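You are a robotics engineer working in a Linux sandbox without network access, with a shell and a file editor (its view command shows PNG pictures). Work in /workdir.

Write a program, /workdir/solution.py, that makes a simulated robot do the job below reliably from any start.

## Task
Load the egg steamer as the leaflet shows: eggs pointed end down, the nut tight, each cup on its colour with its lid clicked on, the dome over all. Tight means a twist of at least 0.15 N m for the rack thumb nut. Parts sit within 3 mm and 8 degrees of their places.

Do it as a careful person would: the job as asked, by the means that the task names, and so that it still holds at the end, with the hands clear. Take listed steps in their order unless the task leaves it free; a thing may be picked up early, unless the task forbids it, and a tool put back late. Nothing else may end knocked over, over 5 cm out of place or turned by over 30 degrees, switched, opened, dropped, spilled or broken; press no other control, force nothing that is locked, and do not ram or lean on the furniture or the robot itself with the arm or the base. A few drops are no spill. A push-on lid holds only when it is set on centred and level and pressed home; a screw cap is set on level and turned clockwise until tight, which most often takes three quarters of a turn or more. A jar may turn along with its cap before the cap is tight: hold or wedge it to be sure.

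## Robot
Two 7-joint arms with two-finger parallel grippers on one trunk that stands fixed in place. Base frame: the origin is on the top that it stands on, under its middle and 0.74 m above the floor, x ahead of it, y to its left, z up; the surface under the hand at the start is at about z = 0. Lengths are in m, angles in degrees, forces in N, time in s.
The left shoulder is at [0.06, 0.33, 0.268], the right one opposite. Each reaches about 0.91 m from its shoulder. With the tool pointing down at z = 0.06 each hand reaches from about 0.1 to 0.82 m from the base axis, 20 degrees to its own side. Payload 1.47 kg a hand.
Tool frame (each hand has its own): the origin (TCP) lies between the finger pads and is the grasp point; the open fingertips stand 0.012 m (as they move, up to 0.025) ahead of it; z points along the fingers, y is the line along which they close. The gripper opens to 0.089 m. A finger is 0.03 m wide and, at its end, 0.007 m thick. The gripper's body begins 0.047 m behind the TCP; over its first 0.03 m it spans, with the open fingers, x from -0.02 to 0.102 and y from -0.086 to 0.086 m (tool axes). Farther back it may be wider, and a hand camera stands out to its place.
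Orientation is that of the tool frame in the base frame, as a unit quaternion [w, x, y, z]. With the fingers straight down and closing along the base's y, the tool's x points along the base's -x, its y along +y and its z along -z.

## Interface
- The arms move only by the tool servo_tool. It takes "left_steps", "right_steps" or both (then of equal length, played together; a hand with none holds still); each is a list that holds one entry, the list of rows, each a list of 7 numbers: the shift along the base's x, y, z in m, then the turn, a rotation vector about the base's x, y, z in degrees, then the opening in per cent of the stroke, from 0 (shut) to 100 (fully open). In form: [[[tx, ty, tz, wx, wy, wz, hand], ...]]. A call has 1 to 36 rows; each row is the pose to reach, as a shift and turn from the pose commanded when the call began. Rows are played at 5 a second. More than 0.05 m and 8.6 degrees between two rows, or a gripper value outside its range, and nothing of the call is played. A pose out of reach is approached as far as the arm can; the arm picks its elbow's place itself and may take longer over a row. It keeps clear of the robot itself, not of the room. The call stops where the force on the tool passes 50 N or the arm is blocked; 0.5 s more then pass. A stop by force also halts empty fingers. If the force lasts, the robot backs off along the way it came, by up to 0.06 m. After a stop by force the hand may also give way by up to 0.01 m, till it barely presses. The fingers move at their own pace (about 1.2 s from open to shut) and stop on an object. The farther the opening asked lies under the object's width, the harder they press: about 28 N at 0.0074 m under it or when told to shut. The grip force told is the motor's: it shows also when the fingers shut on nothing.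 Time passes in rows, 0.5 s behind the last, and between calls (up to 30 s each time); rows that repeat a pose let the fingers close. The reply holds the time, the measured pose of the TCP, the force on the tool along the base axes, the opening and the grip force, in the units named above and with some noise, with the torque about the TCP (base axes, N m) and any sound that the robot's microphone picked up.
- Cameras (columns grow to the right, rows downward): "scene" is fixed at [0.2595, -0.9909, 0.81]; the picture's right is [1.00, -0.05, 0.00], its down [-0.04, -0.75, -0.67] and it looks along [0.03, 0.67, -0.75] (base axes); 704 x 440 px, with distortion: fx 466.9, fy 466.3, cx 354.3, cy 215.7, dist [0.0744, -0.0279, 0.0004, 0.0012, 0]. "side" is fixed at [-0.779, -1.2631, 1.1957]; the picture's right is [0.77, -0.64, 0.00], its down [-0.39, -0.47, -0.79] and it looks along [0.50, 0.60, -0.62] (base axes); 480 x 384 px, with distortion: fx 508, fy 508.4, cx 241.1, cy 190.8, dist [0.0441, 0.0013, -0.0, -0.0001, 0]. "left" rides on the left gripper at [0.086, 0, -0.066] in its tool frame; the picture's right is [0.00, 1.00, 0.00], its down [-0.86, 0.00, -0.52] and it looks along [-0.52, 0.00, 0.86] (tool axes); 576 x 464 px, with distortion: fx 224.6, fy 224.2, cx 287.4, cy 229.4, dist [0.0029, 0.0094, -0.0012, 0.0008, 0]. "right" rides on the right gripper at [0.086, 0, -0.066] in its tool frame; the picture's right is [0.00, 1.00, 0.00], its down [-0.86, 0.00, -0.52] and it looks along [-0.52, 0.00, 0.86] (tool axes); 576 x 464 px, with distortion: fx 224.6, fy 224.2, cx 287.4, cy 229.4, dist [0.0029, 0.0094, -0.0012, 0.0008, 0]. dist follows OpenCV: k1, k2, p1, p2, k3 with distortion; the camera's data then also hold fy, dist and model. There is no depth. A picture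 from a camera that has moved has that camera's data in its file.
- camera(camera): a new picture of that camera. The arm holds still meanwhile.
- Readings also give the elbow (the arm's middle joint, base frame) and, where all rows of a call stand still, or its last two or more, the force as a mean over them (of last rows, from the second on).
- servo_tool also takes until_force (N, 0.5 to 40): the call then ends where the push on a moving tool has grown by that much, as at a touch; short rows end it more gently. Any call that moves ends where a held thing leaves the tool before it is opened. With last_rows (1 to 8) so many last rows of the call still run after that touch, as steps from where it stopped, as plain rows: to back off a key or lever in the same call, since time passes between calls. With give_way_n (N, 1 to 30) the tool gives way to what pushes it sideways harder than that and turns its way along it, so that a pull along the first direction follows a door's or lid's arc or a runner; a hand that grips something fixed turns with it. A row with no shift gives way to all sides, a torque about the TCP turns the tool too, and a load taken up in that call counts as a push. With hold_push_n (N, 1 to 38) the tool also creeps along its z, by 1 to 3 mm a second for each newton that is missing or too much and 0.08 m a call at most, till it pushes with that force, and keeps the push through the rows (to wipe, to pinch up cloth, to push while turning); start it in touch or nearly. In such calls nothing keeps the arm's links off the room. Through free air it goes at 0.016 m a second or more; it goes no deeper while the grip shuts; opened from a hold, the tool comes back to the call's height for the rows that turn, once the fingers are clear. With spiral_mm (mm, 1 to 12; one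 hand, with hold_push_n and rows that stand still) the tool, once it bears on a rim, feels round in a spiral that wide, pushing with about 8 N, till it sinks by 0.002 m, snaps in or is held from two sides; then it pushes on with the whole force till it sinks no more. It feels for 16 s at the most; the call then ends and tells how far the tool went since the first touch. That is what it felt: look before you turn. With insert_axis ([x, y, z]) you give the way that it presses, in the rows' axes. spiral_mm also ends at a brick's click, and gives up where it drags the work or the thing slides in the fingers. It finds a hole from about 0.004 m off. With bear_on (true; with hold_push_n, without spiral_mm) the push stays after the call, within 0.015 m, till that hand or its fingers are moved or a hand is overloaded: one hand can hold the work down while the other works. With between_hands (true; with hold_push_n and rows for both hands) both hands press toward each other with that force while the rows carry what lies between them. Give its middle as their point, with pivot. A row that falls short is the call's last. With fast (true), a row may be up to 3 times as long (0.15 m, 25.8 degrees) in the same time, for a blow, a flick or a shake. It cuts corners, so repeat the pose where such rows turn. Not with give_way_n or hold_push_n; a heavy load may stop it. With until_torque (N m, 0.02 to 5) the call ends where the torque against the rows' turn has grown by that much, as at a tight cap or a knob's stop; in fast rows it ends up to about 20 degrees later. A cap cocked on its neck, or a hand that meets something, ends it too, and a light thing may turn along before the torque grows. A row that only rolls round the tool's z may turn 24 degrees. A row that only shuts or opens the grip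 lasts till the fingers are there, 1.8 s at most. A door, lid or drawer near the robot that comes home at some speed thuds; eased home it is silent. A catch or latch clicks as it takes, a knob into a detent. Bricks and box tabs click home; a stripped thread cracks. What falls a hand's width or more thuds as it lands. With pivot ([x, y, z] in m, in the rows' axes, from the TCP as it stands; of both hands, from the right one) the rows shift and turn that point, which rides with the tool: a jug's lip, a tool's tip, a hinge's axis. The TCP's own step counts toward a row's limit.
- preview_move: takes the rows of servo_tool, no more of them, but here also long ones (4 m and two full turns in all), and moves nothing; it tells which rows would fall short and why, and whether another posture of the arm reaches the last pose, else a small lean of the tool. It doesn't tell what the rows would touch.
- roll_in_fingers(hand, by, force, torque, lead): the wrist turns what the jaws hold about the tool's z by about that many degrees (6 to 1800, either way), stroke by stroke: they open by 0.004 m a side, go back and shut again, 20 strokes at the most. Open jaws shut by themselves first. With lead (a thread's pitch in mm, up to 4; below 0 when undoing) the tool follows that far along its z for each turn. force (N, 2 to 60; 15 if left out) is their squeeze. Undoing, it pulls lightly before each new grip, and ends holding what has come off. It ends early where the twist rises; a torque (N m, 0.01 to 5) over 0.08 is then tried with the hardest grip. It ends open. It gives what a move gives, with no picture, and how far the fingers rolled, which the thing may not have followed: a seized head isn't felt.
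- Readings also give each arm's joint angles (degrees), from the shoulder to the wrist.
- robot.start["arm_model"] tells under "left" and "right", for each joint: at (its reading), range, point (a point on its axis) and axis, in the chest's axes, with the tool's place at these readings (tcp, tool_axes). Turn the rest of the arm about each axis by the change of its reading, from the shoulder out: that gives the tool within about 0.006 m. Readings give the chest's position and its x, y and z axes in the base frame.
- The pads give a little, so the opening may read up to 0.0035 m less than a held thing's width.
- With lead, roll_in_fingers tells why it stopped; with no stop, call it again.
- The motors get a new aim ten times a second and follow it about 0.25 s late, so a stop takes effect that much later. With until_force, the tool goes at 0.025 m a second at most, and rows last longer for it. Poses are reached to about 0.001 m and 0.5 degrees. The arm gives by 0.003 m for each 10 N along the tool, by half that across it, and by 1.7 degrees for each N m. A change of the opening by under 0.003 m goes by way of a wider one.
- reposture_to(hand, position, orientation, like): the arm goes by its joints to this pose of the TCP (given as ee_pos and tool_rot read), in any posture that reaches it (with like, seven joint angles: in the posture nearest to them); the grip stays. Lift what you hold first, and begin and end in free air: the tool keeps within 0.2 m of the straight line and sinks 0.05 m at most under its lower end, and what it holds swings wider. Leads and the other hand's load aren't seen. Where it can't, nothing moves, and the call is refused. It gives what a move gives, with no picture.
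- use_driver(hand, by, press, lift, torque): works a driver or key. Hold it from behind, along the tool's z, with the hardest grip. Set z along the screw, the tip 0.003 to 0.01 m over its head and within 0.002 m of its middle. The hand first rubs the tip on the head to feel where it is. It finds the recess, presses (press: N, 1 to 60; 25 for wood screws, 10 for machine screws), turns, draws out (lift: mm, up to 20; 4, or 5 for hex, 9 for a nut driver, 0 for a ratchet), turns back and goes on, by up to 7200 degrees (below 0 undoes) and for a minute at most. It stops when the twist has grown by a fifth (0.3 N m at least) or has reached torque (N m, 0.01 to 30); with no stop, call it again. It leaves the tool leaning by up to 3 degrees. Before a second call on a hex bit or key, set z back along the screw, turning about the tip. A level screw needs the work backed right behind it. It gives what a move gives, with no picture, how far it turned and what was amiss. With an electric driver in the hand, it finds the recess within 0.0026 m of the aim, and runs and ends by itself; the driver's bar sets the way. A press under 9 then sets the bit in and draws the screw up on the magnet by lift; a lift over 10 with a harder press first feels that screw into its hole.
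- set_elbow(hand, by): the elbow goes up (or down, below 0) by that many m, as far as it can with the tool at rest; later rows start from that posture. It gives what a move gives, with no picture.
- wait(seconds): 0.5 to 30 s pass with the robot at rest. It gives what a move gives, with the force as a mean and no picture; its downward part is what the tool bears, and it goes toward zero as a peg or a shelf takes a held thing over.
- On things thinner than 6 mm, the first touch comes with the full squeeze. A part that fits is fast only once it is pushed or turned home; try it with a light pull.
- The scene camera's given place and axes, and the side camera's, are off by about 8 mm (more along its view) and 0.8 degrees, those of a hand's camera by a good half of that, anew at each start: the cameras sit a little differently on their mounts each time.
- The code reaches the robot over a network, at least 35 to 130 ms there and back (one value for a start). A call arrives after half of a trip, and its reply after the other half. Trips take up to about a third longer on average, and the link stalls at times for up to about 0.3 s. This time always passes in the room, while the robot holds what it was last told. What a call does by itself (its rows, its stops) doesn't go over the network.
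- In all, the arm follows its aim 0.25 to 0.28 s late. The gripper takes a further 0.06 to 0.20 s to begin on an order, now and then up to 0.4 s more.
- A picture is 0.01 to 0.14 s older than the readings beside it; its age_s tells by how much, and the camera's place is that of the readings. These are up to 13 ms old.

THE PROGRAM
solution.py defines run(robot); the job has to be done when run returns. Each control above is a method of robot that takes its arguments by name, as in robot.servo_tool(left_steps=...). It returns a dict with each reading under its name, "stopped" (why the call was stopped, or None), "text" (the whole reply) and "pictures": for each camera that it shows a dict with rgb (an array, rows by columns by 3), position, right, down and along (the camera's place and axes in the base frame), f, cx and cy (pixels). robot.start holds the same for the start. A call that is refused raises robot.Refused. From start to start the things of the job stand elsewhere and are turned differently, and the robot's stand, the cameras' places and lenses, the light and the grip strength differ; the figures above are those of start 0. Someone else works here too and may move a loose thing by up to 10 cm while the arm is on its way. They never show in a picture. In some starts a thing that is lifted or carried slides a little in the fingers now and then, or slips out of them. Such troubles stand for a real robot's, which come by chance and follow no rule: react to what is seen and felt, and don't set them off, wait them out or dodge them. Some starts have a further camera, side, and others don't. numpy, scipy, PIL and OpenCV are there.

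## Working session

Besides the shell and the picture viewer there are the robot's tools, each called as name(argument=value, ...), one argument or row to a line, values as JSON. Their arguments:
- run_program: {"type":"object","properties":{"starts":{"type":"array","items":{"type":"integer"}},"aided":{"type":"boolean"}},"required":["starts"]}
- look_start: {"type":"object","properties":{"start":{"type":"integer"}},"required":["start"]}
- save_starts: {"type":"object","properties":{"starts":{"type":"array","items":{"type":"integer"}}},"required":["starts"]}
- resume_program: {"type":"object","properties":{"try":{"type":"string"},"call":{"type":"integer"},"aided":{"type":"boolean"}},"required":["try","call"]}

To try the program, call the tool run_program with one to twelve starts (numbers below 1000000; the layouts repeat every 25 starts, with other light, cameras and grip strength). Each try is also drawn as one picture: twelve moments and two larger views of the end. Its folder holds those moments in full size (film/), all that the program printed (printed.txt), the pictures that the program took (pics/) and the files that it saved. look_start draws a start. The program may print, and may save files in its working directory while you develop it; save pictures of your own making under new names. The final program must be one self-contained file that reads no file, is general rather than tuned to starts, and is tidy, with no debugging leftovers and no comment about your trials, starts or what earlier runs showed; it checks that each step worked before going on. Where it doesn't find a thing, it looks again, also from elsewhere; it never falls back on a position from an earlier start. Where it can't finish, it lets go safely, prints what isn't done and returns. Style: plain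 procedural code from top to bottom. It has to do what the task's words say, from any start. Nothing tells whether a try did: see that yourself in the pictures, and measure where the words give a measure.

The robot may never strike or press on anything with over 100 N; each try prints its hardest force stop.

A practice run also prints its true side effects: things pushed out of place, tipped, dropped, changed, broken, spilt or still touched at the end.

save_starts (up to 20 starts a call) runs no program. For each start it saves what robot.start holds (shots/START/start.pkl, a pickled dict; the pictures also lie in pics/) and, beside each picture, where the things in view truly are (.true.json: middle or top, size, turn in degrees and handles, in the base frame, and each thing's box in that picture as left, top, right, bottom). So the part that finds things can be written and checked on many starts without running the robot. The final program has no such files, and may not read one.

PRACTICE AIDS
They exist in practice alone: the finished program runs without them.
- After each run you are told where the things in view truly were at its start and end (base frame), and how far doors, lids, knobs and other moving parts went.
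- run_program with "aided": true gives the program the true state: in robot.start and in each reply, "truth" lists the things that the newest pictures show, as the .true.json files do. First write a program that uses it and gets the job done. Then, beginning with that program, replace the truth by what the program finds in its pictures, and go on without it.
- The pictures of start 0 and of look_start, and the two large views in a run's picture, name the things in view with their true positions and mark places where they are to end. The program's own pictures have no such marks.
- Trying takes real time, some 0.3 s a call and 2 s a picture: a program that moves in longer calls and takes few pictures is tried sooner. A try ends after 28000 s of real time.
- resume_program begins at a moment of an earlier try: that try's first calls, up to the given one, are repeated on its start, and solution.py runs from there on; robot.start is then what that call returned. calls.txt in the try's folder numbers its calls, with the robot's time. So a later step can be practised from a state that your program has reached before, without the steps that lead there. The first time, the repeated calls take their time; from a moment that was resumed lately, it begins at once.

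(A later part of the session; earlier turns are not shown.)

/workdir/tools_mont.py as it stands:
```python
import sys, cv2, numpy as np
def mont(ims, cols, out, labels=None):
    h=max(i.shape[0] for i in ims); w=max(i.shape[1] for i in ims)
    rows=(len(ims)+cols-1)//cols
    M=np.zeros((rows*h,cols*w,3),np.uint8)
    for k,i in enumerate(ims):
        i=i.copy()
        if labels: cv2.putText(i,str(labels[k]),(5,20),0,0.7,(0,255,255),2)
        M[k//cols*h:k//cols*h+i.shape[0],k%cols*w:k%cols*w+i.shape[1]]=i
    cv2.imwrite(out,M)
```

```bash
cd /workdir && cat src/e_room.py src/f_move.py src/h_plan.py
```

```text
# ---------------------------------------------------------- room and reach

def slab(low, high, spacing):
    """Points on the faces of a box."""
    points = grid(*[np.linspace(a, b, int(np.ceil((b - a) / spacing)) + 1) for a, b in zip(low, high)])
    return points[(np.isclose(points, low) | np.isclose(points, high)).any(1)]


def hand_points(opening):
    """Points on the skin of the fingers, the gripper's body and the camera, in the tool frame."""
    sections = finger_sections(opening)
    levels = np.sort(np.r_[sections[:, 0], sections[0, 0] - [0.005, 0.01, 0.023, 0.029, 0.035, 0.055, 0.073]])
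    rims = []
    for z, x, inner, outer in np.column_stack([np.interp(levels, sections[::-1, 0], column[::-1])
                                               for column in sections.T]):
        rims.append(grid(np.linspace(-x, x, 5), [-outer, -inner, inner, outer], [z]))
    body = [slab((-x, -y, z), (x, y, z), 0.02) for z, x, y in
            ((-0.047, 0.02, 0.04), (-0.07, 0.038, 0.055), (-0.09, 0.04, 0.058), (-0.11, 0.04, 0.06))]
    wrist = [dots(radius, z, 12) for z, radius in ((-0.13, 0.058), (-0.16, 0.055), (-0.2, 0.05), (-0.25, 0.06))]
    camera = [slab((0.066, -0.019, -0.088), (0.106, 0.019, -0.045), 0.012),
              grid([0.055], [-0.015, 0.015], [-0.095, -0.11])]
    return np.concatenate(rims + body + wrist + camera)


def obstacles(without=None):
    return np.concatenate([STAND, job.tray, solids_of(known(without))])


def clearance(points, poses, solids):
    """For each pose: the least distance from these tool points to the cylinders, and their least height.

    The room behind the racks, where the leaflet leans, counts as taken.
    """
    axes = tool_axes(poses).astype(np.float32)
    x, y, z = (axes[:, k] @ points.T.astype(np.float32) + poses[:, k, None].astype(np.float32) for k in range(3))
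    behind = np.maximum(np.maximum(job.far_edge + 0.25 * z - x, z - 0.29), -0.2 - y)
    least, lowest = behind.min(1, initial=0.03), z.min(1)
    spread = np.array([np.min(each, axis=0, initial=9) for each in (x, y, z, -x, -y)]).T
    for cx, cy, radius, _, top in solids.astype(np.float32):
        near = (spread < np.array([cx + radius, cy + radius, top, radius - cx, radius - cy]) + 0.03).all(1)
        if near.any():
            gaps = np.maximum(np.sqrt((x[:, near] - cx)**2 + (y[:, near] - cy)**2) - radius, z[:, near] - top)
            least = np.minimum(least, gaps.min(1))
    return least, lowest


def arm_shape(hand, poses):
    """Distance from shoulder to wrist, and the angle between forearm and tool, with the elbow up."""
    axis = tool_axes(poses)[..., 2]
    hinge = poses[..., :3] - 0.2468 * axis - SHOULDER[hand]
    forearm = toward(bearing(hinge))
    for _ in range(4):
        wrist = hinge - 0.076 * unit(forearm - axis * (forearm * axis).sum(-1, keepdims=True))
        span = np.linalg.norm(wrist, axis=-1)
        bend = np.arccos(np.clip((span**2 + 0.3512**2 - 0.2977**2) / (2 * span * 0.3512), -1, 1))
        slope = np.arctan2(wrist[..., 2], flat_length(wrist)) - bend - np.radians(12.75)
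        forearm = toward(bearing(wrist)) * np.cos(slope)[..., None] + np.sin(slope)[..., None] * UP[:3]
    return span, np.degrees(np.arccos((forearm * axis).sum(-1)))


def strain(hand, poses):
    """0 where the arm holds these poses with ease, 1 at the limit of its reach, its joints or its room."""
    span, bend = arm_shape(hand, poses)
    twist = np.abs(to_polar(hand, poses)[..., 3])
    apart = flat_length(poses[..., :2] - SHOULDER[OTHER[hand]][:2])
    return np.max([0 * span, (span - 0.54) / 0.075, (0.2 - span) / 0.06, (40 - bend) / 17, (twist - 90) / 50,
                   (0.33 - apart) / 0.18], axis=0)


def strain_cost(hand, poses):
    effort = strain(hand, poses)
    return effort**2 + np.where(effort > 1, BARRED * effort, 0)


def squeeze_cost(gaps, wanted):
    return 2 * np.clip(1 - gaps / wanted, 0, None)**2 + np.where(gaps < 0.001, BARRED * (1 - gaps / 0.02), 0)


# ------------------------------------------------------------------ motion

def command(name, **arguments):
    """Call a control of the robot and keep its readings. Returns why it stopped, if it did."""
    job.reading = getattr(job.robot, name)(**arguments)
    job.heard += " ".join(re.findall(r"heard: .*", job.reading["text"]))
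    return job.reading["stopped"] or ""


def tool_frame(hand):
    w, x, y, z = job.reading[hand + "_tool_rot"]
    return np.array(job.reading[hand + "_ee_pos"]), Rotation.from_quat([x, y, z, w]).as_matrix()


def pose_of(hand):
    at, axes = tool_frame(hand)
    return np.r_[at, bearing(axes[:, 1]) + 90, np.degrees(np.arctan2(-axes[2, 0], -axes[2, 2]))]


def play(hand, poses, **options):
    """Take the hand through these poses. Returns whether a touch ended the move."""
    while len(poses):
        count = min(36, np.sum(np.abs(poses[:, 3] - poses[0, 3]) < 150))
        at, axes = tool_frame(hand)
        turns = Rotation.from_matrix(tool_axes(poses[:count]) @ axes.T).as_rotvec(degrees=True)
        rows = np.column_stack([poses[:count, :3] - at, turns, np.full(count, 100 * job.opening[hand] / STROKE)])
        stopped = command("servo_tool", **{hand + "_steps": [rows.tolist()]}, **options)
        if job.load and job.load.hand == hand and job.reading[hand + "_opening"] < job.load.least_width:
            job.load.thing.lost, job.load = True, None
            raise Trouble("it slipped out of the fingers")
        if "as much as was asked" in stopped or "hold_push_n" in options:
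            return True
        miss = pose_of(hand) - poses[count - 1]
        if stopped or np.linalg.norm(miss[:3]) > 0.012 or np.abs(wrap(miss[3:])).max() > 3:
            raise Trouble(stopped or "the arm fell short of its aim")
        poses = poses[count:]
    return False


def set_fingers(hand, opening):
    job.opening[hand] = opening
    command("servo_tool", **{hand + "_steps": [[[0, 0, 0, 0, 0, 0, 100 * opening / STROKE]]]})


def feel_to(hand, goal, force=5, step=0.004):
    """Go slowly and straight to a pose near by. Returns whether a touch ended the move."""
    start = pose_of(hand)
    way = np.r_[goal[:3] - start[:3], wrap(goal[3:] - start[3:])]
    count = int(max(np.linalg.norm(way[:3]) / step, np.abs(way[3:]).max() / 2)) + 1
    return play(hand, start + way * np.arange(1, count + 1)[:, None] / count, until_force=force)


def home_in(hand, goal):
    """Take out what is left of the arm's error at a pose."""
    for _ in range(3):
        if np.linalg.norm(pose_of(hand)[:3] - goal[:3]) > 0.0007:
            play(hand, goal[None])


def leg(hand, start, end, straight=False):
    """Poses between two polar poses, round the shoulder or straight, with a gentle start and stop."""
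    first, last = from_polar(hand, start), from_polar(hand, end)
    way = end - start
    length = np.linalg.norm([way[0], way[2], np.radians(way[1]) * max(start[0], end[0])])
    rows = max(length / 0.04, np.hypot(way[1] + way[3], way[4]) / 7.5)
    if rows < 0.02:
        return np.empty((0, 5))
    share = np.linspace(0, 1, int(1.5 * rows) + 3)[1:, None]
    share = share**2 * (3 - 2 * share)
    return first + (last - first) * share if straight else from_polar(hand, start + way * share)


def hazard(hand, poses, points, solids):
    """What it costs to pass these poses: time, strain, nearness to things and flying lower than they stand."""
    gaps, lowest = clearance(points, poses, solids)
    loose = solids[len(STAND):]
    near = flat_length(poses[:, None, :2] - loose[:, :2]) < loose[:, 2] + 0.14
    headroom = lowest - (near * loose[:, 4]).max(1, initial=0.15 * any(thing.lost for thing in job.things))
    return 0.1 + strain_cost(hand, poses) + 4 * squeeze_cost(gaps, 0.02) + 0.5 * np.clip(1 - headroom / 0.025, 0, 2)


def cheapest(hand, routes, points, solids):
    """Of these lists of polar poses, the cost, the legs and the end of the one that is best to follow."""
    best = np.inf, [], None
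    for stops, straight in routes:
        legs = [leg(hand, a, b, straight) for a, b in zip(stops, stops[1:])]
        legs = [poses for poses in legs if len(poses)]
        cost = sum(0.3 + hazard(hand, poses, points, solids).sum() for poses in legs)
        if cost < best[0]:
            best = cost, legs, stops
    return best


def ways_up(polar, height):
    """Ways from a polar pose up to a height: straight, or slanting away from or toward the shoulder."""
    rise = max(height - polar[2], 0)
    ways = [[polar, polar + UP * rise]]
    for first in (0, 0.04) if rise > 0.04 else (0,) if rise else ():
        for shift in (0.07, 0.14) if polar[0] < 0.35 else (-0.07,):
            ways.append([polar, polar + UP * first, polar + UP * rise + [shift, 0, 0, 0, 0]])
    return [(stops, False) for stops in ways]


def route(hand, start, end, points, solids):
    """The legs of a good way from one polar pose to another: up, across and down."""
    routes = []
    for height in np.arange(min(start[2], end[2]), 0.37, 0.03):
        out, back = (cheapest(hand, ways_up(polar, height), points, solids)[2] for polar in (start, end))
        routes += [(out + back[::-1], straight) for straight in (False, True)]
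    return cheapest(hand, routes, points, solids)[1]


def travel(hand, goal):
    """Go to a pose by a way that is clear for the hand and for what it holds."""
    points, solids = hand_points(job.opening[hand]), obstacles()
    if job.load and job.load.hand == hand:
        points, solids = np.concatenate([points, job.load.points]), obstacles(job.load.thing)
    start = to_polar(hand, pose_of(hand))
    wrist = job.reading[hand + "_joint angles"][6] * (1 if hand == "left" else -1)
    start[3] = wrist + wrap(start[3] - wrist)
    legs = route(hand, start, to_polar(hand, goal), points, solids)
    gaps, _ = clearance(points, np.concatenate([pose_of(hand)[None], goal[None], *legs]), solids)
    if gaps.min() < min(0.002, gaps[0] - 0.002):
        raise Trouble("there is no clear way")
    for poses in legs:
        play(hand, poses)
        raise_elbow(hand)


def raise_elbow(hand):
    """Bring the elbow back up if it has drifted to the side."""
    elbow, tool = (np.array(job.reading[hand + name]) - SHOULDER[hand] for name in ("_elbow", "_ee_pos"))
    wrist = tool - 0.2468 * tool_frame(hand)[1][:, 2]
    if abs(elbow @ toward(bearing(wrist) + 90)) > 0.09:
        command("set_elbow", hand=hand, by=0.3)


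def park(hand):
    pose = from_polar(hand, {"left": [0.42, 15, 0.33, 0, 0], "right": [0.48, -75, 0.3, 0, 0]}[hand])
    if np.linalg.norm(pose_of(hand)[:3] - pose[:3]) > 0.02:
        travel(hand, pose)


def take_turn(hand, opening):
    """Get the other hand out of the way, so that this one can work."""
    park(OTHER[hand])
    job.hand, job.opening[hand] = hand, opening


# ---------------------------------------------------------------- planning

def grip(widths, squeeze, low, leans, depth):
    """How a part is gripped and set in.

    Widths are those across its sides, one for a round part. The fingers are asked to close by the
    squeeze beyond that, with their tips so low over its foot and the hand leaning within these
    limits. Depth is how far above its seat the part begins to meet it.
    """
    return SimpleNamespace(widths=widths, squeeze=squeeze, low=low, leans=leans, depth=depth)


GRIPS = {
    "egg rack": grip((0.019, 0.026), 0.019, 0.007, (-20, 20), 0.038),
    "egg": grip((0.0424,), 0.004, 0.0245, (-20, 20), 0.012),
    "post": grip((0.019, 0.0256), 0.019, 0.027, (-25, 30), 0.018),
    "cup rack": grip((0.019, 0.026), 0.019, 0.013, (-25, 20), 0.034),
    "nut": grip((0.0256,), 0.019, 0.003, (-25, 30), 0.008),
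    "cup": grip((0.0455,), 0.0045, 0.011, (-20, 35), 0.007),
    "lid": grip((0.053,), 0.006, 0.002, (-15, 25), 0.007),
    "dome": grip((0.0316,), 0.019, 0.13, (-10, 10), 0.014),
}
SPARE = 0.008


def in_steamer(kind=None):
    return [thing for thing in job.things if thing.seat and kind in (None, thing.kind)]


def free_seats(kind):
    """The empty places for this kind of part: what carries each, where on that it lies, and its colour."""
    carrier, offsets, height = {
        "egg rack": ("base", [0], 0.04), "egg": ("egg rack", EGG_SEATS, 0), "post": ("base", [0], 0.06),
        "cup rack": ("post", [0], 0.048), "nut": ("post", [0], 0.074), "cup": ("cup rack", CUP_SEATS, 0.0043),
        "lid": ("cup", [0], 0.0232), "dome": ("base", [0], 0.04)}[kind]
    seats = [SimpleNamespace(carrier=thing, index=k, offset=offset + height * UP[:3],
                             colour=CUP_COLOURS[k] if kind == "cup" else None)
             for thing in in_steamer(carrier) for k, offset in enumerate(offsets)]
    return [seat for seat in seats
            if not any(part.seat.carrier is seat.carrier and part.seat.index == seat.index for part in in_steamer(kind))]


def seated(kind, seat):
    """A part as it should stand on this seat."""
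    return new_thing(kind, seat.carrier.at + seat.carrier.axes @ seat.offset, yaw_of(seat.carrier))


def grip_poses(thing, width, turns, leans):
    """Poses that hold the thing, with the hand turned so far from the thing's own axis and leaning so."""
    yaws = turns + (yaw_of(thing) if SHAPES[thing.kind].period else 0)
    tip, s, c = fingertip(width), np.sin(np.radians(leans)), np.cos(np.radians(leans))
    at = thing.at + toward(yaws) * np.asarray((tip - 0.014 * c) * s)[..., None]
    return np.stack([at[..., 0], at[..., 1], at[..., 2] + GRIPS[thing.kind].low + tip * c + 0.013 * np.abs(s), yaws, leans], -1)


def drawn_back(poses):
    """Poses from which the camera sees what the fingers are about to grip."""
    back = 0.05 * tool_axes(poses)[..., 2]
    return poses + 0.025 * UP - np.concatenate([back, 0 * back[..., :2]], -1)


def held_over(poses, part):
    """Poses raised so far that a part, from its seat, hangs above all that is in the steamer."""
    top = solids_of(in_steamer())[:, 4].max()
    return poses + UP * max(0.05, top + 0.02 - part.at[2])


def grip_costs(thing, width, options, taking):
    """For each hand: what it costs to take the thing from where it is, or to leave it there, in each of these ways."""
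    poses, points, solids = grip_poses(thing, width, *options.T), hand_points(width + SPARE), obstacles()
    solids = solids[flat_length(solids[:, :2] - thing.at[:2]) > 0.01]
    raised = [poses + 0.025 * UP, drawn_back(poses)] if taking else [held_over(poses, thing)]
    costs = {hand: np.max([strain_cost(hand, each) for each in [poses] + raised], axis=0) for hand in HANDS}
    usable = np.minimum(*costs.values()) < 2 * BARRED
    gaps, lowest = clearance(points, poses[usable], solids)
    room = squeeze_cost(gaps, 0.006) + BARRED * (lowest < min(GRIPS[thing.kind].low, 0.008) - 0.001)
    room += squeeze_cost(clearance(points, raised[-1][usable], solids)[0], 0.012)
    for cost in costs.values():
        cost[usable] += room
    return costs


def best_plan(kind, things, seats):
    """Which of these things goes to which seat next, by which hand, and how the hand is turned at both ends."""
    way, best = GRIPS[kind], SimpleNamespace(cost=np.inf)
    leans = np.arange(way.leans[0], way.leans[1] + 1, 5)
    for side, width in enumerate(way.widths):
        turns = 90 * side + np.arange(0, 360, 180 if SHAPES[kind].period else 6)
        options = grid(turns, leans)
        takes = [grip_costs(thing, width, options, True) for thing in things]
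        leaves = [grip_costs(seated(kind, seat), width, options, False) for seat in seats]
        for thing, take in zip(things, takes):
            for seat, leave in zip(seats, leaves):
                for hand in HANDS if seat.colour == thing.colour else ():
                    first, second = (costs[hand].reshape(len(turns), len(leans)) for costs in (take, leave))
                    totals = first.min(0) + second.min(0) + (leans / leans.max())**2 + 0.3 * (hand != job.hand) + 0.2 * side
                    totals += [job.failed.count((kind, hand, lean)) for lean in leans]
                    k = totals.argmin()
                    if totals[k] < best.cost:
                        best = SimpleNamespace(cost=totals[k], thing=thing, seat=seat, hand=hand, width=width, lean=leans[k],
                                               take=turns[first[:, k].argmin()], leave=turns[second[:, k].argmin()])
    if best.cost >= BARRED:
        raise Trouble("no hand can both take it and set it in")
    return best
```

```bash
cd /workdir && cat src/i_look.py src/j_work.py src/z_dev.py
```

```text
# ----------------------------------------------------------------- looking

def look(hand):
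    picture = job.robot.camera(camera=hand)["pictures"][hand]
    if hand not in job.balance:
        job.balance[hand] = 120 / np.median(picture["rgb"][:260].reshape(-1, 3), axis=0)
    return make_view(hand, picture, job.reading[hand + "_opening"])


def from_side(target, yaw, out, height, turns=0.0, leans=0.0):
    """Poses with the camera so far out from a spot and so high over it, and the hand turned and leaning so."""
    poses = np.stack(np.broadcast_arrays(*target + toward(yaw) * out + height * UP[:3], yaw + turns, leans), -1)
    poses[..., :3] -= tool_axes(poses) @ CAMERA_AT
    return poses


def look_at(target, yaw, out, height):
    """A list with a picture of a spot from this side, or an empty one if no hand gets there."""
    turns, leans = grid([0, -15, 15, -30, 30], [-20, -10, 0, 10, 20]).T
    poses = from_side(target, yaw, out, height, turns, leans)
    askew = (turns / 40)**2 + ((np.degrees(np.arctan2(out, height)) - leans - 30) / 20)**2
    costs = np.array([hazard(hand, poses, hand_points(STROKE), obstacles()) + askew + 0.3 * (hand != job.hand)
                      for hand in HANDS])
    if costs.min() > 4:
        return []
    side, best = np.unravel_index(costs.argmin(), costs.shape)
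    take_turn(HANDS[side], STROKE)
    travel(job.hand, poses[best])
    return [look(job.hand)]


def survey(twist):
    """Pictures of the whole table from above, with the wrists turned so far."""
    views = []
    for hand, stations in (("right", ((0.33, -10), (0.33, 25), (0.33, -45), (0.33, -80))),
                           ("left", ((0.33, -60), (0.45, -75), (0.33, -25), (0.33, 10)))):
        take_turn(hand, STROKE)
        for radius, heading in stations:
            travel(hand, from_polar(hand, [radius, heading, 0.3, twist, -10]))
            views.append(look(hand))
    return views


def adopt(thing, guess):
    """Take a fitted place for the thing's own, and keep the hands off the room behind it."""
    thing.at, thing.axes, thing.lost = guess.at, guess.axes, False
    if thing.kind in ("base", "egg rack", "cup rack"):
        job.far_edge = max(job.far_edge, float(thing.at[0] + SHAPES[thing.kind].radius + 0.035))


def measure_cameras():
    """Survey the table and measure both hand cameras' mounts on the egg rack. Returns the pictures taken."""
    rack = next(thing for thing in job.things if thing.kind == "egg rack")
    for twist in (0, 70, -70):
        rack.lost = True
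        views = survey(twist)
        for guess in find("egg rack", views, [])[:1]:
            adopt(rack, guess)
            for hand, sign in (("left", 1), ("right", -1)):
                take_turn(hand, STROKE)
                heading = bearing(rack.at - SHOULDER[hand])
                for turn, out, height, lean in ((125, 0.11, 0.19, 0), (45, 0.04, 0.235, -20),
                                                (-45, 0.11, 0.19, 0), (-125, 0.11, 0.19, 0)):
                    travel(hand, from_side(rack.at, heading + sign * turn, out, height, leans=lean))
                    views.append(look(hand))
            job.calibrated = all(calibrate(hand, rack, [view for view in views if view.hand == hand]) for hand in HANDS)
            if job.calibrated:
                settle_hub(rack, views)
                return views
    raise Trouble("the egg rack is not seen well enough to measure the cameras on it")


def move_steamer(shift, turn):
    centre = job.base.at
    for thing in in_steamer():
        displace(thing, np.r_[shift, 0, 0, np.radians(turn)], centre)
        adopt(thing, thing)


def restock(views, around=None):
    """Seek the lost things in these pictures. Returns whether all are found."""
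    for kind in COUNTS:
        lost = [thing for thing in job.things if thing.kind == kind and thing.lost and (kind == "base" or not thing.seat)]
        for thing, guess in zip(lost, find(kind, views, known(), around) if lost else ()):
            if kind == "base":
                move_steamer(guess.at - thing.at, 0)
                continue
            adopt(thing, guess)
            if kind == "egg rack":
                settle_hub(thing, views)
            if kind == "cup":
                thing.colour = cup_colour(thing, views)
                thing.lost = thing.colour is None
    return len(known()) == len(job.things)


def find_lost(views=()):
    """Find what is lost: in these pictures, else round where it was last seen, else in new surveys."""
    views = list(views)
    if restock(views) if views else len(known()) == len(job.things):
        return
    for thing in job.things:
        for turn in (0, 100, -100):
            if thing.lost and thing.at.any() and (thing is job.base or not thing.seat):
                spot = thing.at * [1, 1, 0]
                views += look_at(spot, bearing(spot - SHOULDER[job.hand]) + turn, 0.14, 0.28)
                if len(views) >= 2 and restock(views, spot):
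                    return
    for twist in (70, -70, 0):
        views = views[-16:] + survey(twist)
        if restock(views):
            return
    raise Trouble("not found: " + ", ".join(thing.kind for thing in job.things if thing.lost))


def read_panel():
    """Learn how the base is turned, and with it its oblong spigot, from where its panel lies."""
    for yaw in (160, 180, 205, 135, 230, 90, 270, 45, 315, 0):
        for view in look_at(job.base.at, yaw, 0.21, 0.23):
            track_steamer(view)
            panel = panel_bearing(job.base, view)
            if panel is not None:
                move_steamer(np.zeros(3), panel + 90 - yaw_of(job.base))
                job.panel_read = True
                return
    raise Trouble("the base's panel is not seen")


def sighting(thing, view):
    """The thing as the picture shows it near its last place, how well it matches and how much of it shows."""
    others = known(thing)
    guess = search(thing, view, 0.004, others=others)
    (guess,), match, share = fit([guess], [view], level_slack(thing.kind, 0.003), others)
    return guess, match, share


def confirm(thing, view):
    """Check that a thing is still in its place, and take that place more exactly."""
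    guess, match, _ = sighting(thing, view)
    if match < 0.35:
        thing.lost = True
        raise Trouble("it is not where it was seen last")
    adopt(thing, guess)


def check_neighbours(thing, view):
    """Check that the loose things round this one are still in their places, as far as the picture shows them."""
    for other in known(thing):
        if not other.seat and flat_length(other.at - thing.at) < 0.22:
            _, match, share = sighting(other, view)
            if share > 0.7 and match < 0.2:
                other.lost = True
                raise Trouble(f"the {other.kind} beside it has moved")


def track_steamer(view):
    """Check that the steamer is still in its place with all it holds, and take that place more exactly."""
    stack = in_steamer()
    others = [thing for thing in known() if not thing.seat and thing.kind != "dome"]
    freedom = slack(0.004, 0.004, yaw=2 if len(stack) > 1 else 0)
    fitted, match, _ = fit(stack, [view], freedom, others)
    if match < 0.25:
        job.panel_read = False
        for thing in stack:
            thing.lost = True
        raise Trouble("the steamer is not where it was seen last")
    for thing, guess in zip(stack, fitted):
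        adopt(thing, guess)


# ---------------------------------------------------------------- handling

def pick_up(plan):
    """Look at the thing from near by, lower the fingers round it, grip it and lift it a little."""
    hand, thing = plan.hand, plan.thing
    take_turn(hand, plan.width + SPARE)
    travel(hand, drawn_back(grip_poses(thing, plan.width, plan.take, plan.lean)))
    view = look(hand)
    confirm(thing, view)
    check_neighbours(thing, view)
    if thing.kind == "cup" and cup_colour(thing, [view]) not in (None, thing.colour):
        thing.colour = cup_colour(thing, [view])
        raise Trouble("it is of the other colour")
    pose = grip_poses(thing, plan.width, plan.take, plan.lean)
    if feel_to(hand, pose + 0.025 * UP) or feel_to(hand, pose):
        raise Trouble("the fingers met something on their way down")
    home_in(hand, pose)
    confirm(thing, look(hand))
    asked = plan.width - GRIPS[thing.kind].squeeze
    set_fingers(hand, asked)
    width = job.reading[hand + "_opening"]
    if not max(plan.width - 0.004, asked + 0.0008) < width < plan.width + 0.003:
        set_fingers(hand, plan.width + SPARE)
        raise Trouble("the fingers did not close on it")
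    job.load = SimpleNamespace(hand=hand, thing=thing, width=plan.width, least_width=(width + asked) / 2, taken=pose_of(hand))
    across = tool_frame(hand)[1][:, 1]
    thing.at = thing.at - across * (across @ (thing.at - job.load.taken[:3]))
    if SHAPES[thing.kind].period:
        thing.axes = turned(np.eye(3), job.load.taken[3] - plan.take).T
    note_grasp(thing)
    feel_to(hand, job.load.taken + 0.025 * UP, force=20)


def note_grasp(guess):
    """Keep where the held thing is, in the frame of the tool."""
    at, axes = tool_frame(job.load.hand)
    underside = np.concatenate([dots(SHAPES[guess.kind].radius * k / 3, 0, 8 * k) for k in (1, 2, 3)])
    job.load.at, job.load.axes = (guess.at - at) @ axes, axes.T @ guess.axes
    job.load.points = job.load.at + underside @ job.load.axes.T


def follow_load():
    at, axes = tool_frame(job.load.hand)
    job.load.thing.at, job.load.thing.axes = at + axes @ job.load.at, axes @ job.load.axes


def seating_pose(part, pose):
    """The pose near this one that puts the held thing where the part should stand, level and turned like it."""
    pose, up = pose.copy(), job.load.axes[:, 2]
    pose[4] = np.degrees(np.arctan2(-up[0], -up[2]))
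    if SHAPES[part.kind].period:
        pose[3] += wrap(yaw_of(part) - bearing(tool_axes(pose) @ job.load.axes[:, 0]), 180)
    pose[:3] = part.at - tool_axes(pose) @ job.load.at
    return pose


def insert(hand, kind, goal):
    """Lower the held part until it is felt to rest. Returns whether it has come down to its seat."""
    mouth = goal + UP * (GRIPS[kind].depth + 0.005)
    if not feel_to(hand, mouth):
        home_in(hand, mouth)
    for force in {"egg": (3, 5), "lid": (12, 12)}.get(kind, (4, 9)):
        feel_to(hand, goal - 0.004 * UP, force, step=0.0015)
        if pose_of(hand)[2] < goal[2] + 0.002:
            return True
    if kind not in ("egg", "cup", "lid"):
        play(hand, np.tile(pose_of(hand), (3, 1)), hold_push_n=8, spiral_mm=4, insert_axis=[0, 0, -1])
    return pose_of(hand)[2] < goal[2] + 0.002


def release():
    hand, width, job.load = job.load.hand, job.load.width, None
    set_fingers(hand, width + SPARE)


def set_down(plan):
    """Carry the held thing over its seat, see how both lie, set it in and let go."""
    hand, thing = plan.hand, plan.thing
    for _ in range(3):
        part = seated(thing.kind, plan.seat)
        over = held_over(seating_pose(part, grip_poses(part, plan.width, plan.leave, plan.lean)), part)
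        travel(hand, over)
        view = look(hand)
        follow_load()
        guess, match = fit_held(thing, view, known(thing))
        if match > 0.35:
            note_grasp(guess)
            follow_load()
        track_steamer(view)
        job.heard = ""
        if insert(hand, thing.kind, seating_pose(seated(thing.kind, plan.seat), over)):
            follow_load()
            release()
            feel_to(hand, over, force=20)
            return
        feel_to(hand, over, force=20)
    raise Trouble("it does not go into its seat")


def check_seated(thing, seat):
    """See that the thing stands on its seat. Where one picture leaves a doubt, take a second from elsewhere."""
    part, view = seated(thing.kind, seat), look(job.hand)
    adopt(thing, part)
    guess, match, _ = sighting(thing, view)
    if match < 0.35 or flat_length(guess.at - part.at) > 0.002:
        views, yaw = [view], pose_of(job.hand)[3]
        for turn in (90, -90, 180):
            views += look_at(part.at, yaw + turn, 0.12, 0.2) if len(views) < 2 else []
        freedom = slack(0.003, 0.003, 0.003, 4, 4, 4 if SHAPES[thing.kind].period else 0)
        (guess,), match, _ = fit([part], views, freedom, known(thing), reaches=(6, 4, 2.5, 1.5, 1.5))
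        thing.lost = match < 0.25
    adopt(thing, guess) if not thing.lost else None
    if thing.lost or np.linalg.norm(guess.at - part.at) > 0.003 or guess.axes[2, 2] < np.cos(np.radians(8)):
        raise Trouble("it is not seen on its seat")
    thing.at, thing.axes = np.r_[guess.at[:2], part.at[2]], turned(np.eye(3), yaw_of(guess)).T
    thing.seat = seat


def upright_over(thing, height, opening, twists):
    """Bring a hand, pointing straight down, over a thing in the steamer. Returns its pose with the TCP so high on it."""
    options = []
    for hand in HANDS:
        poses = np.array([[*thing.at + height * UP[:3], bearing(thing.at - SHOULDER[hand]) + twist, 0] for twist in twists])
        costs = strain_cost(hand, poses + 0.05 * UP) + 0.3 * (hand != job.hand)
        options.append((costs.min(), hand, poses[costs.argmin()]))
    _, hand, pose = min(options)
    take_turn(hand, opening)
    travel(hand, pose + 0.05 * UP)
    track_steamer(look(hand))
    return np.r_[thing.at[:2], pose[2:]]


def click_lid(lid):
    """Press on the middle of a lid with the shut fingertips until it is home."""
    pose = upright_over(lid, 0.0103 + fingertip(0), 0, (0, 45, -45))
    feel_to(job.hand, pose + 0.012 * UP)
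    feel_to(job.hand, pose - 0.008 * UP, force=18, step=0.001)
    home = "snap" in job.heard or pose_of(job.hand)[2] < pose[2] + 0.001
    feel_to(job.hand, pose + 0.05 * UP, force=20)
    if not home:
        raise Trouble("it does not click on")


def tighten_nut():
    """Screw the nut down until the wrist feels more than the twist that counts as tight."""
    (nut,), (rack,) = in_steamer("nut"), in_steamer("cup rack")
    pose = upright_over(nut, 0.004 + fingertip(0.0256), 0.0256 + SPARE, (0,))
    hand = job.hand
    if feel_to(hand, pose):
        raise Trouble("the fingers met something on their way down")
    home_in(hand, pose)
    for _ in range(6):
        stopped = command("roll_in_fingers", hand=hand, by=1080, force=15, torque=0.25, lead=1)
        if stopped:
            break
    job.opening[hand] = job.reading[hand + "_opening"]
    sunk = pose[2] - pose_of(hand)[2]
    nut.at = nut.at - UP[:3] * np.clip(sunk, 0, nut.at[2] - rack.at[2] - 0.02)
    feel_to(hand, pose + 0.05 * UP, force=20)
    view = look(hand)
    for thing in (rack, nut):
        guess, match, _ = sighting(thing, view)
        if match > 0.35:
            adopt(thing, guess)
    if "torque asked" not in stopped or nut.at[2] > rack.at[2] + 0.0225:
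        raise Trouble(stopped or "the nut turns without coming tight")


def step_back():
    """After trouble: put a held thing back where it was taken from, and lift the hand clear."""
    hand = job.hand
    if job.load:
        taken = job.load.taken
        travel(hand, taken + 0.025 * UP)
        feel_to(hand, taken - 0.004 * UP, force=4, step=0.0015)
        follow_load()
        release()
    pose = pose_of(hand)
    if pose[2] < 0.25:
        feel_to(hand, pose + 0.025 * UP, force=20)


def install(kind):
    plan = best_plan(kind, [thing for thing in job.things if thing.kind == kind and not thing.seat], free_seats(kind))
    job.failed.append((kind, plan.hand, plan.lean))
    pick_up(plan)
    set_down(plan)
    check_seated(plan.thing, plan.seat)
    job.failed.pop()
    if kind == "lid" and "snap" not in job.heard:
        click_lid(plan.thing)


# ----------------------------------------------------------------- the job

def begin(robot):
    job.robot, job.reading, job.heard = robot, robot.start, ""
    job.hand, job.load, job.failed = "right", None, []
    job.opening = {hand: STROKE for hand in HANDS}
    job.mount, job.balance = {hand: np.zeros(6) for hand in HANDS}, {}
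    job.calibrated = job.panel_read = False
    job.tray, job.far_edge = np.empty((0, 5)), 0.4
    job.things = [new_thing(kind, np.zeros(3)) for kind, count in COUNTS.items() for _ in range(count)]
    for thing in job.things:
        thing.lost = True
    job.base = next(thing for thing in job.things if thing.kind == "base")
    job.base.seat = "table"


def do_step(step):
    """Do one step of the leaflet. After trouble, step back, look again and try once more."""
    for tries_left in range(5, -1, -1):
        try:
            find_lost(() if job.calibrated else measure_cameras())
            if not len(job.tray):
                job.tray = np.array([[*egg.at[:2], 0.036, 0, 0.021] for egg in job.things if egg.kind == "egg"])
            if not job.panel_read:
                read_panel()
            return tighten_nut() if step == "tighten nut" else install(step)
        except (Trouble, job.robot.Refused) as trouble:
            print(f"{step}: {trouble}")
            step_back()
            if not tries_left:
                raise


def run(robot):
    begin(robot)
    steps = ["egg rack"] + ["egg"] * 6 + ["post", "cup rack", "nut", "tighten nut"] + ["cup"] * 4 + ["lid"] * 4 + ["dome"]
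    try:
        while steps:
            do_step(steps[0])
            steps.pop(0)
        print("The steamer is loaded.")
    except (Trouble, robot.Refused):
        print("Not done:", ", ".join(steps))
    for hand in HANDS:
        park(hand)


# ---- dev logging
import pickle, time, traceback, copy
def log(*a):
    with open('log.txt', 'a') as f: print(f"{job.reading['clock']:.0f}", *a, file=f)
def mm(v): return np.round(np.asarray(v) * 1000, 1).tolist()
NAMES={'egg steamer base':'base','egg rack':'egg rack','tier post':'post','cup rack':'cup rack','rack thumb nut':'nut','steamer dome':'dome','brown egg':'egg'}
def kind_of(n): return NAMES.get(n) or ('lid' if 'lid' in n else 'cup' if 'cup' in n else None)
def terr(t):
    C = [(np.r_[x['centre'][:2], x['foot_top_z'][0] - (0.0033 if t.kind == 'egg' else 0)], x) for x in job.truth or [] if kind_of(x['name']) == t.kind]
    if not C: return ''
    at, x = min(C, key=lambda c: np.linalg.norm(c[0] - t.at))
    return f"terr{mm(t.at - at)} tilt{x['tilt']}" + (f" yaw{wrap(yaw_of(t) - x['yaw'], SHAPES[t.kind].period or 180):.1f}" if SHAPES[t.kind].period or t.kind == 'base' else '')
job.n = 0; job.truth = None; job.calls = 0
def look(hand):
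    import inspect
    r = job.robot.camera(camera=hand); picture = r["pictures"][hand]; job.truth = r.get('truth'); job.calls += 1
    if hand not in job.balance:
        job.balance[hand] = 120 / np.median(picture["rgb"][:260].reshape(-1, 3), axis=0)
    who = inspect.stack()[1].function
    state = copy.deepcopy({k: v for k, v in vars(job).items() if k not in ('robot', 'reading')})
    state['reading'] = {k: v for k, v in job.reading.items() if k not in ('pictures', 'truth')}
    pic = dict(picture); pic['rgb'] = cv2.imencode('.png', picture['rgb'], [cv2.IMWRITE_PNG_COMPRESSION, 1])[1]
    pickle.dump((hand, pic, state), open(f'v{job.n:03d}_{who}.pkl', 'wb')); log('look', job.n, who, hand, 'call', job.calls); job.n += 1
    return make_view(hand, picture, job.reading[hand + "_opening"])
def spy(name, fn):
    orig = globals()[name]
    def wrapped(*a, **k):
        try: r = orig(*a, **k)
        except Exception as e:
            if not getattr(e, 'told', 0): log('!!', name, type(e).__name__, e); e.told = 1
            raise
        fn(r, *a, **k); return r
    globals()[name] = wrapped
def _cmd(r, name, **k):
    job.calls += 1
    R = job.reading; h = k.get('hand') or ('left' if 'left_steps' in k else 'right')
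    extra = [l[:130] for l in R['text'].split('\n') if ('reach' in l or not l.startswith(('left', 'right', 'chest', 'clock', 'head'))) and 'as much as was asked' not in l and not l.startswith('stops so far')]
    if name == 'set_elbow': log('   elbow', h, job.was, R[h + '_elbow'], R[h + '_joint angles']); return
    job.was = R[h + '_elbow'], R[h + '_joint angles']
    if extra or r or name != 'servo_tool': log('  ', name, h, R[h + '_ee_pos'], R[h + '_ft_force'], 'TOUCH' if 'as much as' in r else '', extra)
spy('command', _cmd)
spy('best_plan', lambda p, kind, *a: log('PLAN', kind, p.hand, 'lean', p.lean, 'w', p.width, 'take', p.take, 'leave', p.leave, f'cost {p.cost:.1f}', mm(p.thing.at), 'call', job.calls))
spy('sighting', lambda r, t, v: log('   sight', t.kind, f'm{r[1]:.2f} s{r[2]:.2f}', 'd', mm(r[0].at - t.at), terr(r[0])) if (r[2] > .7 and r[1] < .35) or flat_length(t.at - v.tcp) < .045 else None)
spy('fit_held', lambda r, t, v, o: log('   held', t.kind, f'm{r[1]:.2f}', 'd', mm(r[0].at - t.at), f'tilt{np.degrees(np.arccos(min(1,r[0].axes[2,2]))):.1f}', terr(r[0])))
spy('calibrate', lambda r, h, l, v: log('calib', h, r, mm(job.mount[h])))
spy('restock', lambda r, *a: log('restock', r, [t.kind for t in job.things if t.lost]))
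spy('read_panel', lambda r: log('panel', yaw_of(job.base), terr(job.base)))
spy('insert', lambda r, h, k, g: log('   insert', k, r, mm(pose_of(h)[:3] - g[:3]), job.heard))
spy('set_fingers', lambda r, h, o: log('   fingers', o, job.reading[h + '_opening'], job.reading[h + '_gripper_force']))
spy('check_seated', lambda r, t, s: log('   seated', t.kind, mm(t.at - seated(t.kind, s).at), terr(t)))
for _n in ('travel', 'play', 'pick_up', 'set_down', 'tighten_nut', 'click_lid', 'find_lost', 'measure_cameras', 'step_back'): spy(_n, lambda *a, **k: None)
_fit = fit
def fit(things, views, *a, **k):
    import sys
    r = _fit(things, views, *a, **k)
    if sys._getframe(1).f_code.co_name == 'track_steamer': log('   track', len(things), f'm{r[1]:.2f} s{r[2]:.2f}', mm(r[0][0].at - things[0].at), f'y{wrap(yaw_of(r[0][0]) - yaw_of(things[0])):.1f}', terr(r[0][0]))
    return r
_run = run
def run(robot):
    try: _run(robot)
    except Exception: log(traceback.format_exc()); print(traceback.format_exc()[-600:])
    log('end')
```

```bash
cd /workdir && ls runs | tail -8; ls runs/015_start3 | head -20; grep -n -B12 -A8 'slipped' runs/015_start3/log.txt | cut -c1-220 | head -60; sed -n 88,96p runs/015_start3/calls.txt | cut -c1-400
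```

```text
013_start9
014_start0
014_start3
014_start8
015_start0
015_start10
015_start3
015_start6
calls.txt
film
film.png
log.txt
pics
printed.txt
solution.py
v000_survey.pkl
v001_survey.pkl
v002_survey.pkl
v003_survey.pkl
v004_survey.pkl
v005_survey.pkl
v006_survey.pkl
v007_survey.pkl
v008_measure_cameras.pkl
v009_measure_cameras.pkl
v010_measure_cameras.pkl
v011_measure_cameras.pkl
v012_measure_cameras.pkl
38-200    fingers 0.034 0.0332 0.1
39-204 look 20 check_seated right call 83
40-204    sight egg rack m0.98 s0.94 d [-0.6, 0.6, 0.0] terr[0.5, -0.3, 0.0] tilt0 yaw0.0
41-204    seated egg rack [-0.6, 0.6, 0.0] terr[0.5, -0.3, 0.0] tilt0 yaw0.0
42-204 PLAN egg right lean 5 w 0.0424 take 42 leave 12 cost 0.2 [190.7, 59.4, 0.0] call 83
43-210 look 21 pick_up right call 85
44-210    sight egg m0.92 s1.00 d [0.5, 0.1, 0.0] terr[0.2, 0.5, -0.7] tilt0
45-210    sight post m0.28 s1.00 d [1.2, 3.5, 0.0] terr[2.3, 3.2, 0.0] tilt0 yaw-18.4
46-218 look 22 pick_up right call 91
47-218    sight egg m0.65 s0.83 d [-0.4, -0.5, 0.0] terr[-0.2, -0.0, -0.7] tilt0
48-220    fingers 0.038400000000000004 0.041 7.2
49-225    servo_tool right [0.1919, 0.0602, 0.1651] [0.3, 0.1, -0.1]  ['heard: crash', 'stopped in row 5 (right hand): the held thing left the tool; the commanded pose is now the measured one']
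50:225 !! play Trouble it slipped out of the fingers
51-229 look 23 look_at right call 97
52-238 look 24 look_at right call 101
53-238 restock False ['egg']
54-248 look 25 look_at right call 104
55-248 restock False ['egg']
56-254 look 26 survey right call 106
57-257 look 27 survey right call 108
58-262    elbow right ([-0.1017, -0.3435, 0.5203], [-5.3, -40.9, -34.6, 134.8, -13.2, 75.3, -56.5]) [-0.0289, -0.2638, 0.5431] [-40.1, -32.3, -9.0, 135.2, 5.3, 73.8, -74.2]
88 216.3 s servo_tool
89 217.2 s servo_tool
90 218.0 s servo_tool
91 218.1 s camera
92 219.7 s servo_tool
93 221.7 s servo_tool
94 224.8 s servo_tool
95 226.8 s servo_tool
96 229.2 s servo_tool
```

```bash
cd /workdir && grep -v elbow runs/015_start10/log.txt | cut -c1-200 | awk 'NR<=75' 
```

```text
18 look 0 survey right call 5
21 look 1 survey right call 7
25 look 2 survey right call 9
28 look 3 survey right call 11
36 look 4 survey left call 15
38 look 5 survey left call 17
43 look 6 survey left call 19
45 look 7 survey left call 21
56 look 8 measure_cameras left call 24
63 look 9 measure_cameras left call 28
71 look 10 measure_cameras left call 32
79 look 11 measure_cameras left call 36
102 look 12 measure_cameras right call 44
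110 look 13 measure_cameras right call 48
118 look 14 measure_cameras right call 52
126 look 15 measure_cameras right call 56
126 calib left True [-2.3, -2.6, 0.1, 3.4, 3.5, -3.0]
126 calib right True [3.9, -0.2, -3.4, 8.1, -1.4, 1.9]
126 restock False ['post']
164 look 16 survey right call 60
168 look 17 survey right call 63
173 look 18 survey right call 66
177 look 19 survey right call 69
188 look 20 survey left call 74
191 look 21 survey left call 76
195 look 22 survey left call 78
198 look 23 survey left call 80
198 restock False ['post']
232 look 24 survey right call 84
235 look 25 survey right call 86
240 look 26 survey right call 88
242 look 27 survey right call 90
254 look 28 survey left call 93
256 look 29 survey left call 95
261 look 30 survey left call 98
265 look 31 survey left call 101
265 restock False ['post']
297 look 32 survey right call 104
300 look 33 survey right call 106
304 look 34 survey right call 108
308 look 35 survey right call 111
315 look 36 survey left call 114
318 look 37 survey left call 116
322 look 38 survey left call 118
325 look 39 survey left call 120
325 restock True []
358 look 40 look_at right call 125
358    track 1 m0.57 s0.72 [-0.2, 0.7, 0.0] y0.0 terr[-0.3, -0.2, 0.0] tilt0 yaw81.0
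358 panel -80.49999999999999 terr[-0.3, -0.2, 0.0] tilt0 yaw0.5
358 PLAN egg rack right lean 5 w 0.019 take 0 leave 180 cost 0.1 [384.0, 84.4, 0.0] call 125
362 look 41 pick_up right call 127
362    sight egg rack m0.98 s0.95 d [0.3, -0.1, 0.0] terr[0.4, 0.3, 0.0] tilt0 yaw-0.0
367 look 42 pick_up right call 130
367    sight egg rack m0.95 s0.81 d [-0.3, -0.1, 0.0] terr[0.0, 0.2, 0.0] tilt0 yaw0.0
369    fingers 0.0 0.0187 22.1
377 look 43 set_down right call 136
377    held egg rack m0.90 d [-0.2, 0.5, 0.7] tilt0.4 terr[-0.3, 0.5, 1.4] tilt0 yaw0.3
377    track 1 m0.47 s0.38 [-0.0, 0.1, 0.0] y0.0 terr[-0.4, -0.0, 0.0] tilt0 yaw0.5
386    servo_tool right [0.3608, -0.1616, 0.0808] [-0.7, -0.2, -1.3] TOUCH []
388    servo_tool right [0.3609, -0.1614, 0.0733] [-0.9, -0.9, 0.9] TOUCH []
388    insert egg rack True [0.2, 0.3, 0.8] 
389    fingers 0.027 0.0264 0.2
393 look 44 check_seated right call 143
393    sight egg rack m0.94 s0.92 d [0.1, 0.2, 0.0] terr[-0.3, 0.2, 0.0] tilt0 yaw0.1
393    seated egg rack [0.1, 0.2, 0.0] terr[-0.3, 0.2, 0.0] tilt0 yaw0.1
393 PLAN egg right lean 10 w 0.0424 take 48 leave 0 cost 0.4 [196.6, -61.7, 0.0] call 143
398 look 45 pick_up right call 145
398    sight egg m0.92 s1.00 d [-0.7, 0.3, 0.0] terr[-0.2, -0.4, -0.7] tilt0
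404 look 46 pick_up right call 148
404    sight egg m0.74 s0.83 d [0.1, -0.3, 0.0] terr[-0.1, -0.7, -0.7] tilt0
405    fingers 0.038400000000000004 0.0412 3.5
414 look 47 set_down right call 154
414    held egg m0.92 d [0.1, 0.3, 0.5] tilt0.0 terr[-0.1, -0.3, -0.5] tilt0
414    track 2 m0.94 s0.81 [0.1, 0.4, 0.0] y0.1 terr[-0.2, 0.6, 0.0] tilt0 yaw0.2
421    servo_tool right [0.3701, -0.2143, 0.0904] [-0.1, -0.3, 0.5] TOUCH []
```

```bash
cd /workdir && cat dv.py ed.py; cat dev_plan.py
```

```text
import pickle, glob, os, time
for f in 'a_head b_parts c_vision d_find e_room f_move h_plan i_look j_work'.split(): exec(open(f'/workdir/src/{f}.py').read())
from tools_mont import mont
np.set_printoptions(precision=4,suppress=True,linewidth=170)
NAMES={'egg steamer base':'base','egg rack':'egg rack','tier post':'post','cup rack':'cup rack','rack thumb nut':'nut','steamer dome':'dome','brown egg':'egg'}
def kind_of(n): return NAMES.get(n) or ('lid' if 'lid' in n else 'cup' if 'cup' in n else None)
def mm(v): return np.round(np.asarray(v) * 1000, 1).tolist()
def truth_of(t):
    C = [(np.r_[x['centre'][:2], x['foot_top_z'][0] - (0.0033 if t.kind == 'egg' else 0)], x) for x in job.truth or [] if kind_of(x['name']) == t.kind]
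    return min(C, key=lambda c: np.linalg.norm(c[0] - t.at)) if C else (None,None)
def L(d,n,state=True):
    f=n if isinstance(n,str) else glob.glob(f'/workdir/runs/{d}/v{n:03d}_*.pkl')[0]
    hand,pic,st=pickle.load(open(f,'rb')); pic['rgb']=cv2.imdecode(pic['rgb'],1)
    if state: vars(job).update(st)
    v=make_view(hand,pic,st['reading'][hand+'_opening']); v.name=os.path.basename(f)[:-4]; return v
def bgr(v): return np.ascontiguousarray(v.lens['rgb'][...,::-1])
def draw(v,things,zoom=3,others=(),reach=1.5,gamma=.8,box=None,pad=8):
    Ls=[outline(v,t,[o for o in list(things)+list(others) if o is not t]) for t in things]
    uv=np.concatenate([pixels(v,t.at+b@t.axes.T) for t in things for b,_ in SHAPES[t.kind].edges])
    lo=np.clip(uv.min(0)-pad,0,[560,450]).astype(int); hi=np.clip(uv.max(0)+pad,lo+8,[576,464]).astype(int)
    if box: zoom=min(box/(hi-lo))
    im=(255*(v.lens['rgb'][lo[1]:hi[1],lo[0]:hi[0],::-1]/255.)**gamma).astype(np.uint8)
    im=cv2.resize(im,None,fx=zoom,fy=zoom,interpolation=cv2.INTER_CUBIC)
    for l in Ls:
        g,f=edge_gaps(v,l,reach)
        for q,ok in zip(pixels(v,l.points),f&(np.abs(g)<.8)): cv2.circle(im,tuple(np.round(((q-lo+.5)*zoom-.5)*16).astype(int)),16,(255,255,0) if ok else (255,0,255),-1,cv2.LINE_AA,4)
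    return im
def sub(f,a,b):
    f='/workdir/src/'+f+'.py'; s=open(f).read(); assert s.count(a)==1,(f,s.count(a),a); open(f,'w').write(s.replace(a,b))
def redef(f,name,new):
    import re
    f='/workdir/src/'+f+'.py'; s=open(f).read(); i=s.index(f'def {name}(')
    m=re.search(r'\n\n\n|\Z',s[i:]); open(f,'w').write(s[:i]+new.strip('\n')+s[i+m.start():])
from dv import *
import json,sys
def layout(s):
    T=[]
    for f in glob.glob(f'/workdir/shots/{s}/pics/*.true.json'):
        J=json.load(open(f)); J=J if isinstance(J,list) else J['things']
        for t in J:
            k=kind_of(t['name'])
            if k and not any(o.kind==k and flat_length(o.at-np.array(t['centre']))<.01 for o in T):
                th=new_thing(k,[*t['centre'][:2],0],t['yaw']); th.colour=t['name'].split()[0] if k=='cup' else None; T.append(th)
    if os.path.exists(f'/workdir/tmp/known{s}.pkl'):
        T=[t for t in T if t.kind!='lid']+[t for t in pickle.load(open(f'/workdir/tmp/known{s}.pkl','rb')) if t.kind=='lid']
    for t in T:
        t.lost=False; t.seat=None; t.colour=getattr(t,'colour',None)
    return T
def underside(thing):
    return thing.at + np.concatenate([dots(SHAPES[thing.kind].radius * k / 3, 0, 8 * k) for k in (1, 2, 3)])
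PARK={"left": [0.42, 15, 0.33, 0, 0], "right": [0.48, -75, 0.3, 0, 0]}
def simulate(T,routes=True,verbose=True):
    job.things=T; job.failed=[]; job.hand='left'; job.unknown_height=0
    base=[t for t in T if t.kind=='base'][0]; base.seat=SimpleNamespace()
    job.tray=np.array([[*t.at[:2],.036,0,.021] for t in T if t.kind=='egg'])
    job.far_edge=float(max(t.at[0]+SHAPES[t.kind].radius for t in T if t.kind in('base','egg rack','cup rack')))+.035
    at={h:np.array(PARK[h],float) for h in HANDS}; out=''; worst=0; rows=0
    def go(h,goal,pts,sol):
        nonlocal out,rows
        if not routes: return
        legs=route(h,at[h],to_polar(h,goal),pts,sol)
        P=np.concatenate([from_polar(h,at[h])[None],goal[None],*legs]); g,_=clearance(pts,P,sol); st=strain(h,P).max(); rows+=len(P)+3*len(legs)
        if g.min()<min(.008,g[0]-.002,g[1]-.002) or st>1 : out+=f'!route(g{g.min()*1e3:.0f},s{st:.2f})'
        at[h]=to_polar(h,goal)
    for kind in ['egg rack']+['egg']*6+['post','cup rack','nut']+['cup']*4+['lid']*4+['dome']:
        things=[t for t in T if t.kind==kind and not t.seat]
        if not things: continue
        try: p=best_plan(kind,things,free_seats(kind))
        except Trouble as e:
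            out+=f' {kind}:FAIL'; s=free_seats(kind); t=things[0]; s=[x for x in s if x.colour==t.colour][0]; q=seated(kind,s); t.at,t.axes,t.seat=q.at,q.axes,s; continue
        h=p.hand; out+=f' {kind[0]+kind[-1]}:{h[0].upper()}{p.lean}/{p.cost:.1f}'
        if h!=job.hand: go(job.hand,from_polar(job.hand,PARK[job.hand]),hand_points(.05),obstacles())
        job.hand=h; t=p.thing; q=seated(kind,p.seat)
        a=grip_poses(t,p.width,p.take,p.lean); b=grip_poses(q,p.width,p.leave,p.lean)
        go(h,drawn_back(a),hand_points(p.width+SPARE),obstacles())
        load=(underside(t)-a[:3])@tool_axes(a); at[h]=to_polar(h,a+.025*UP)
        go(h,held_over(b,q),np.r_[hand_points(p.width),load],obstacles(t))
        t.at,t.axes,t.seat=q.at,q.axes,p.seat
    return out+f' rows {rows}'
```

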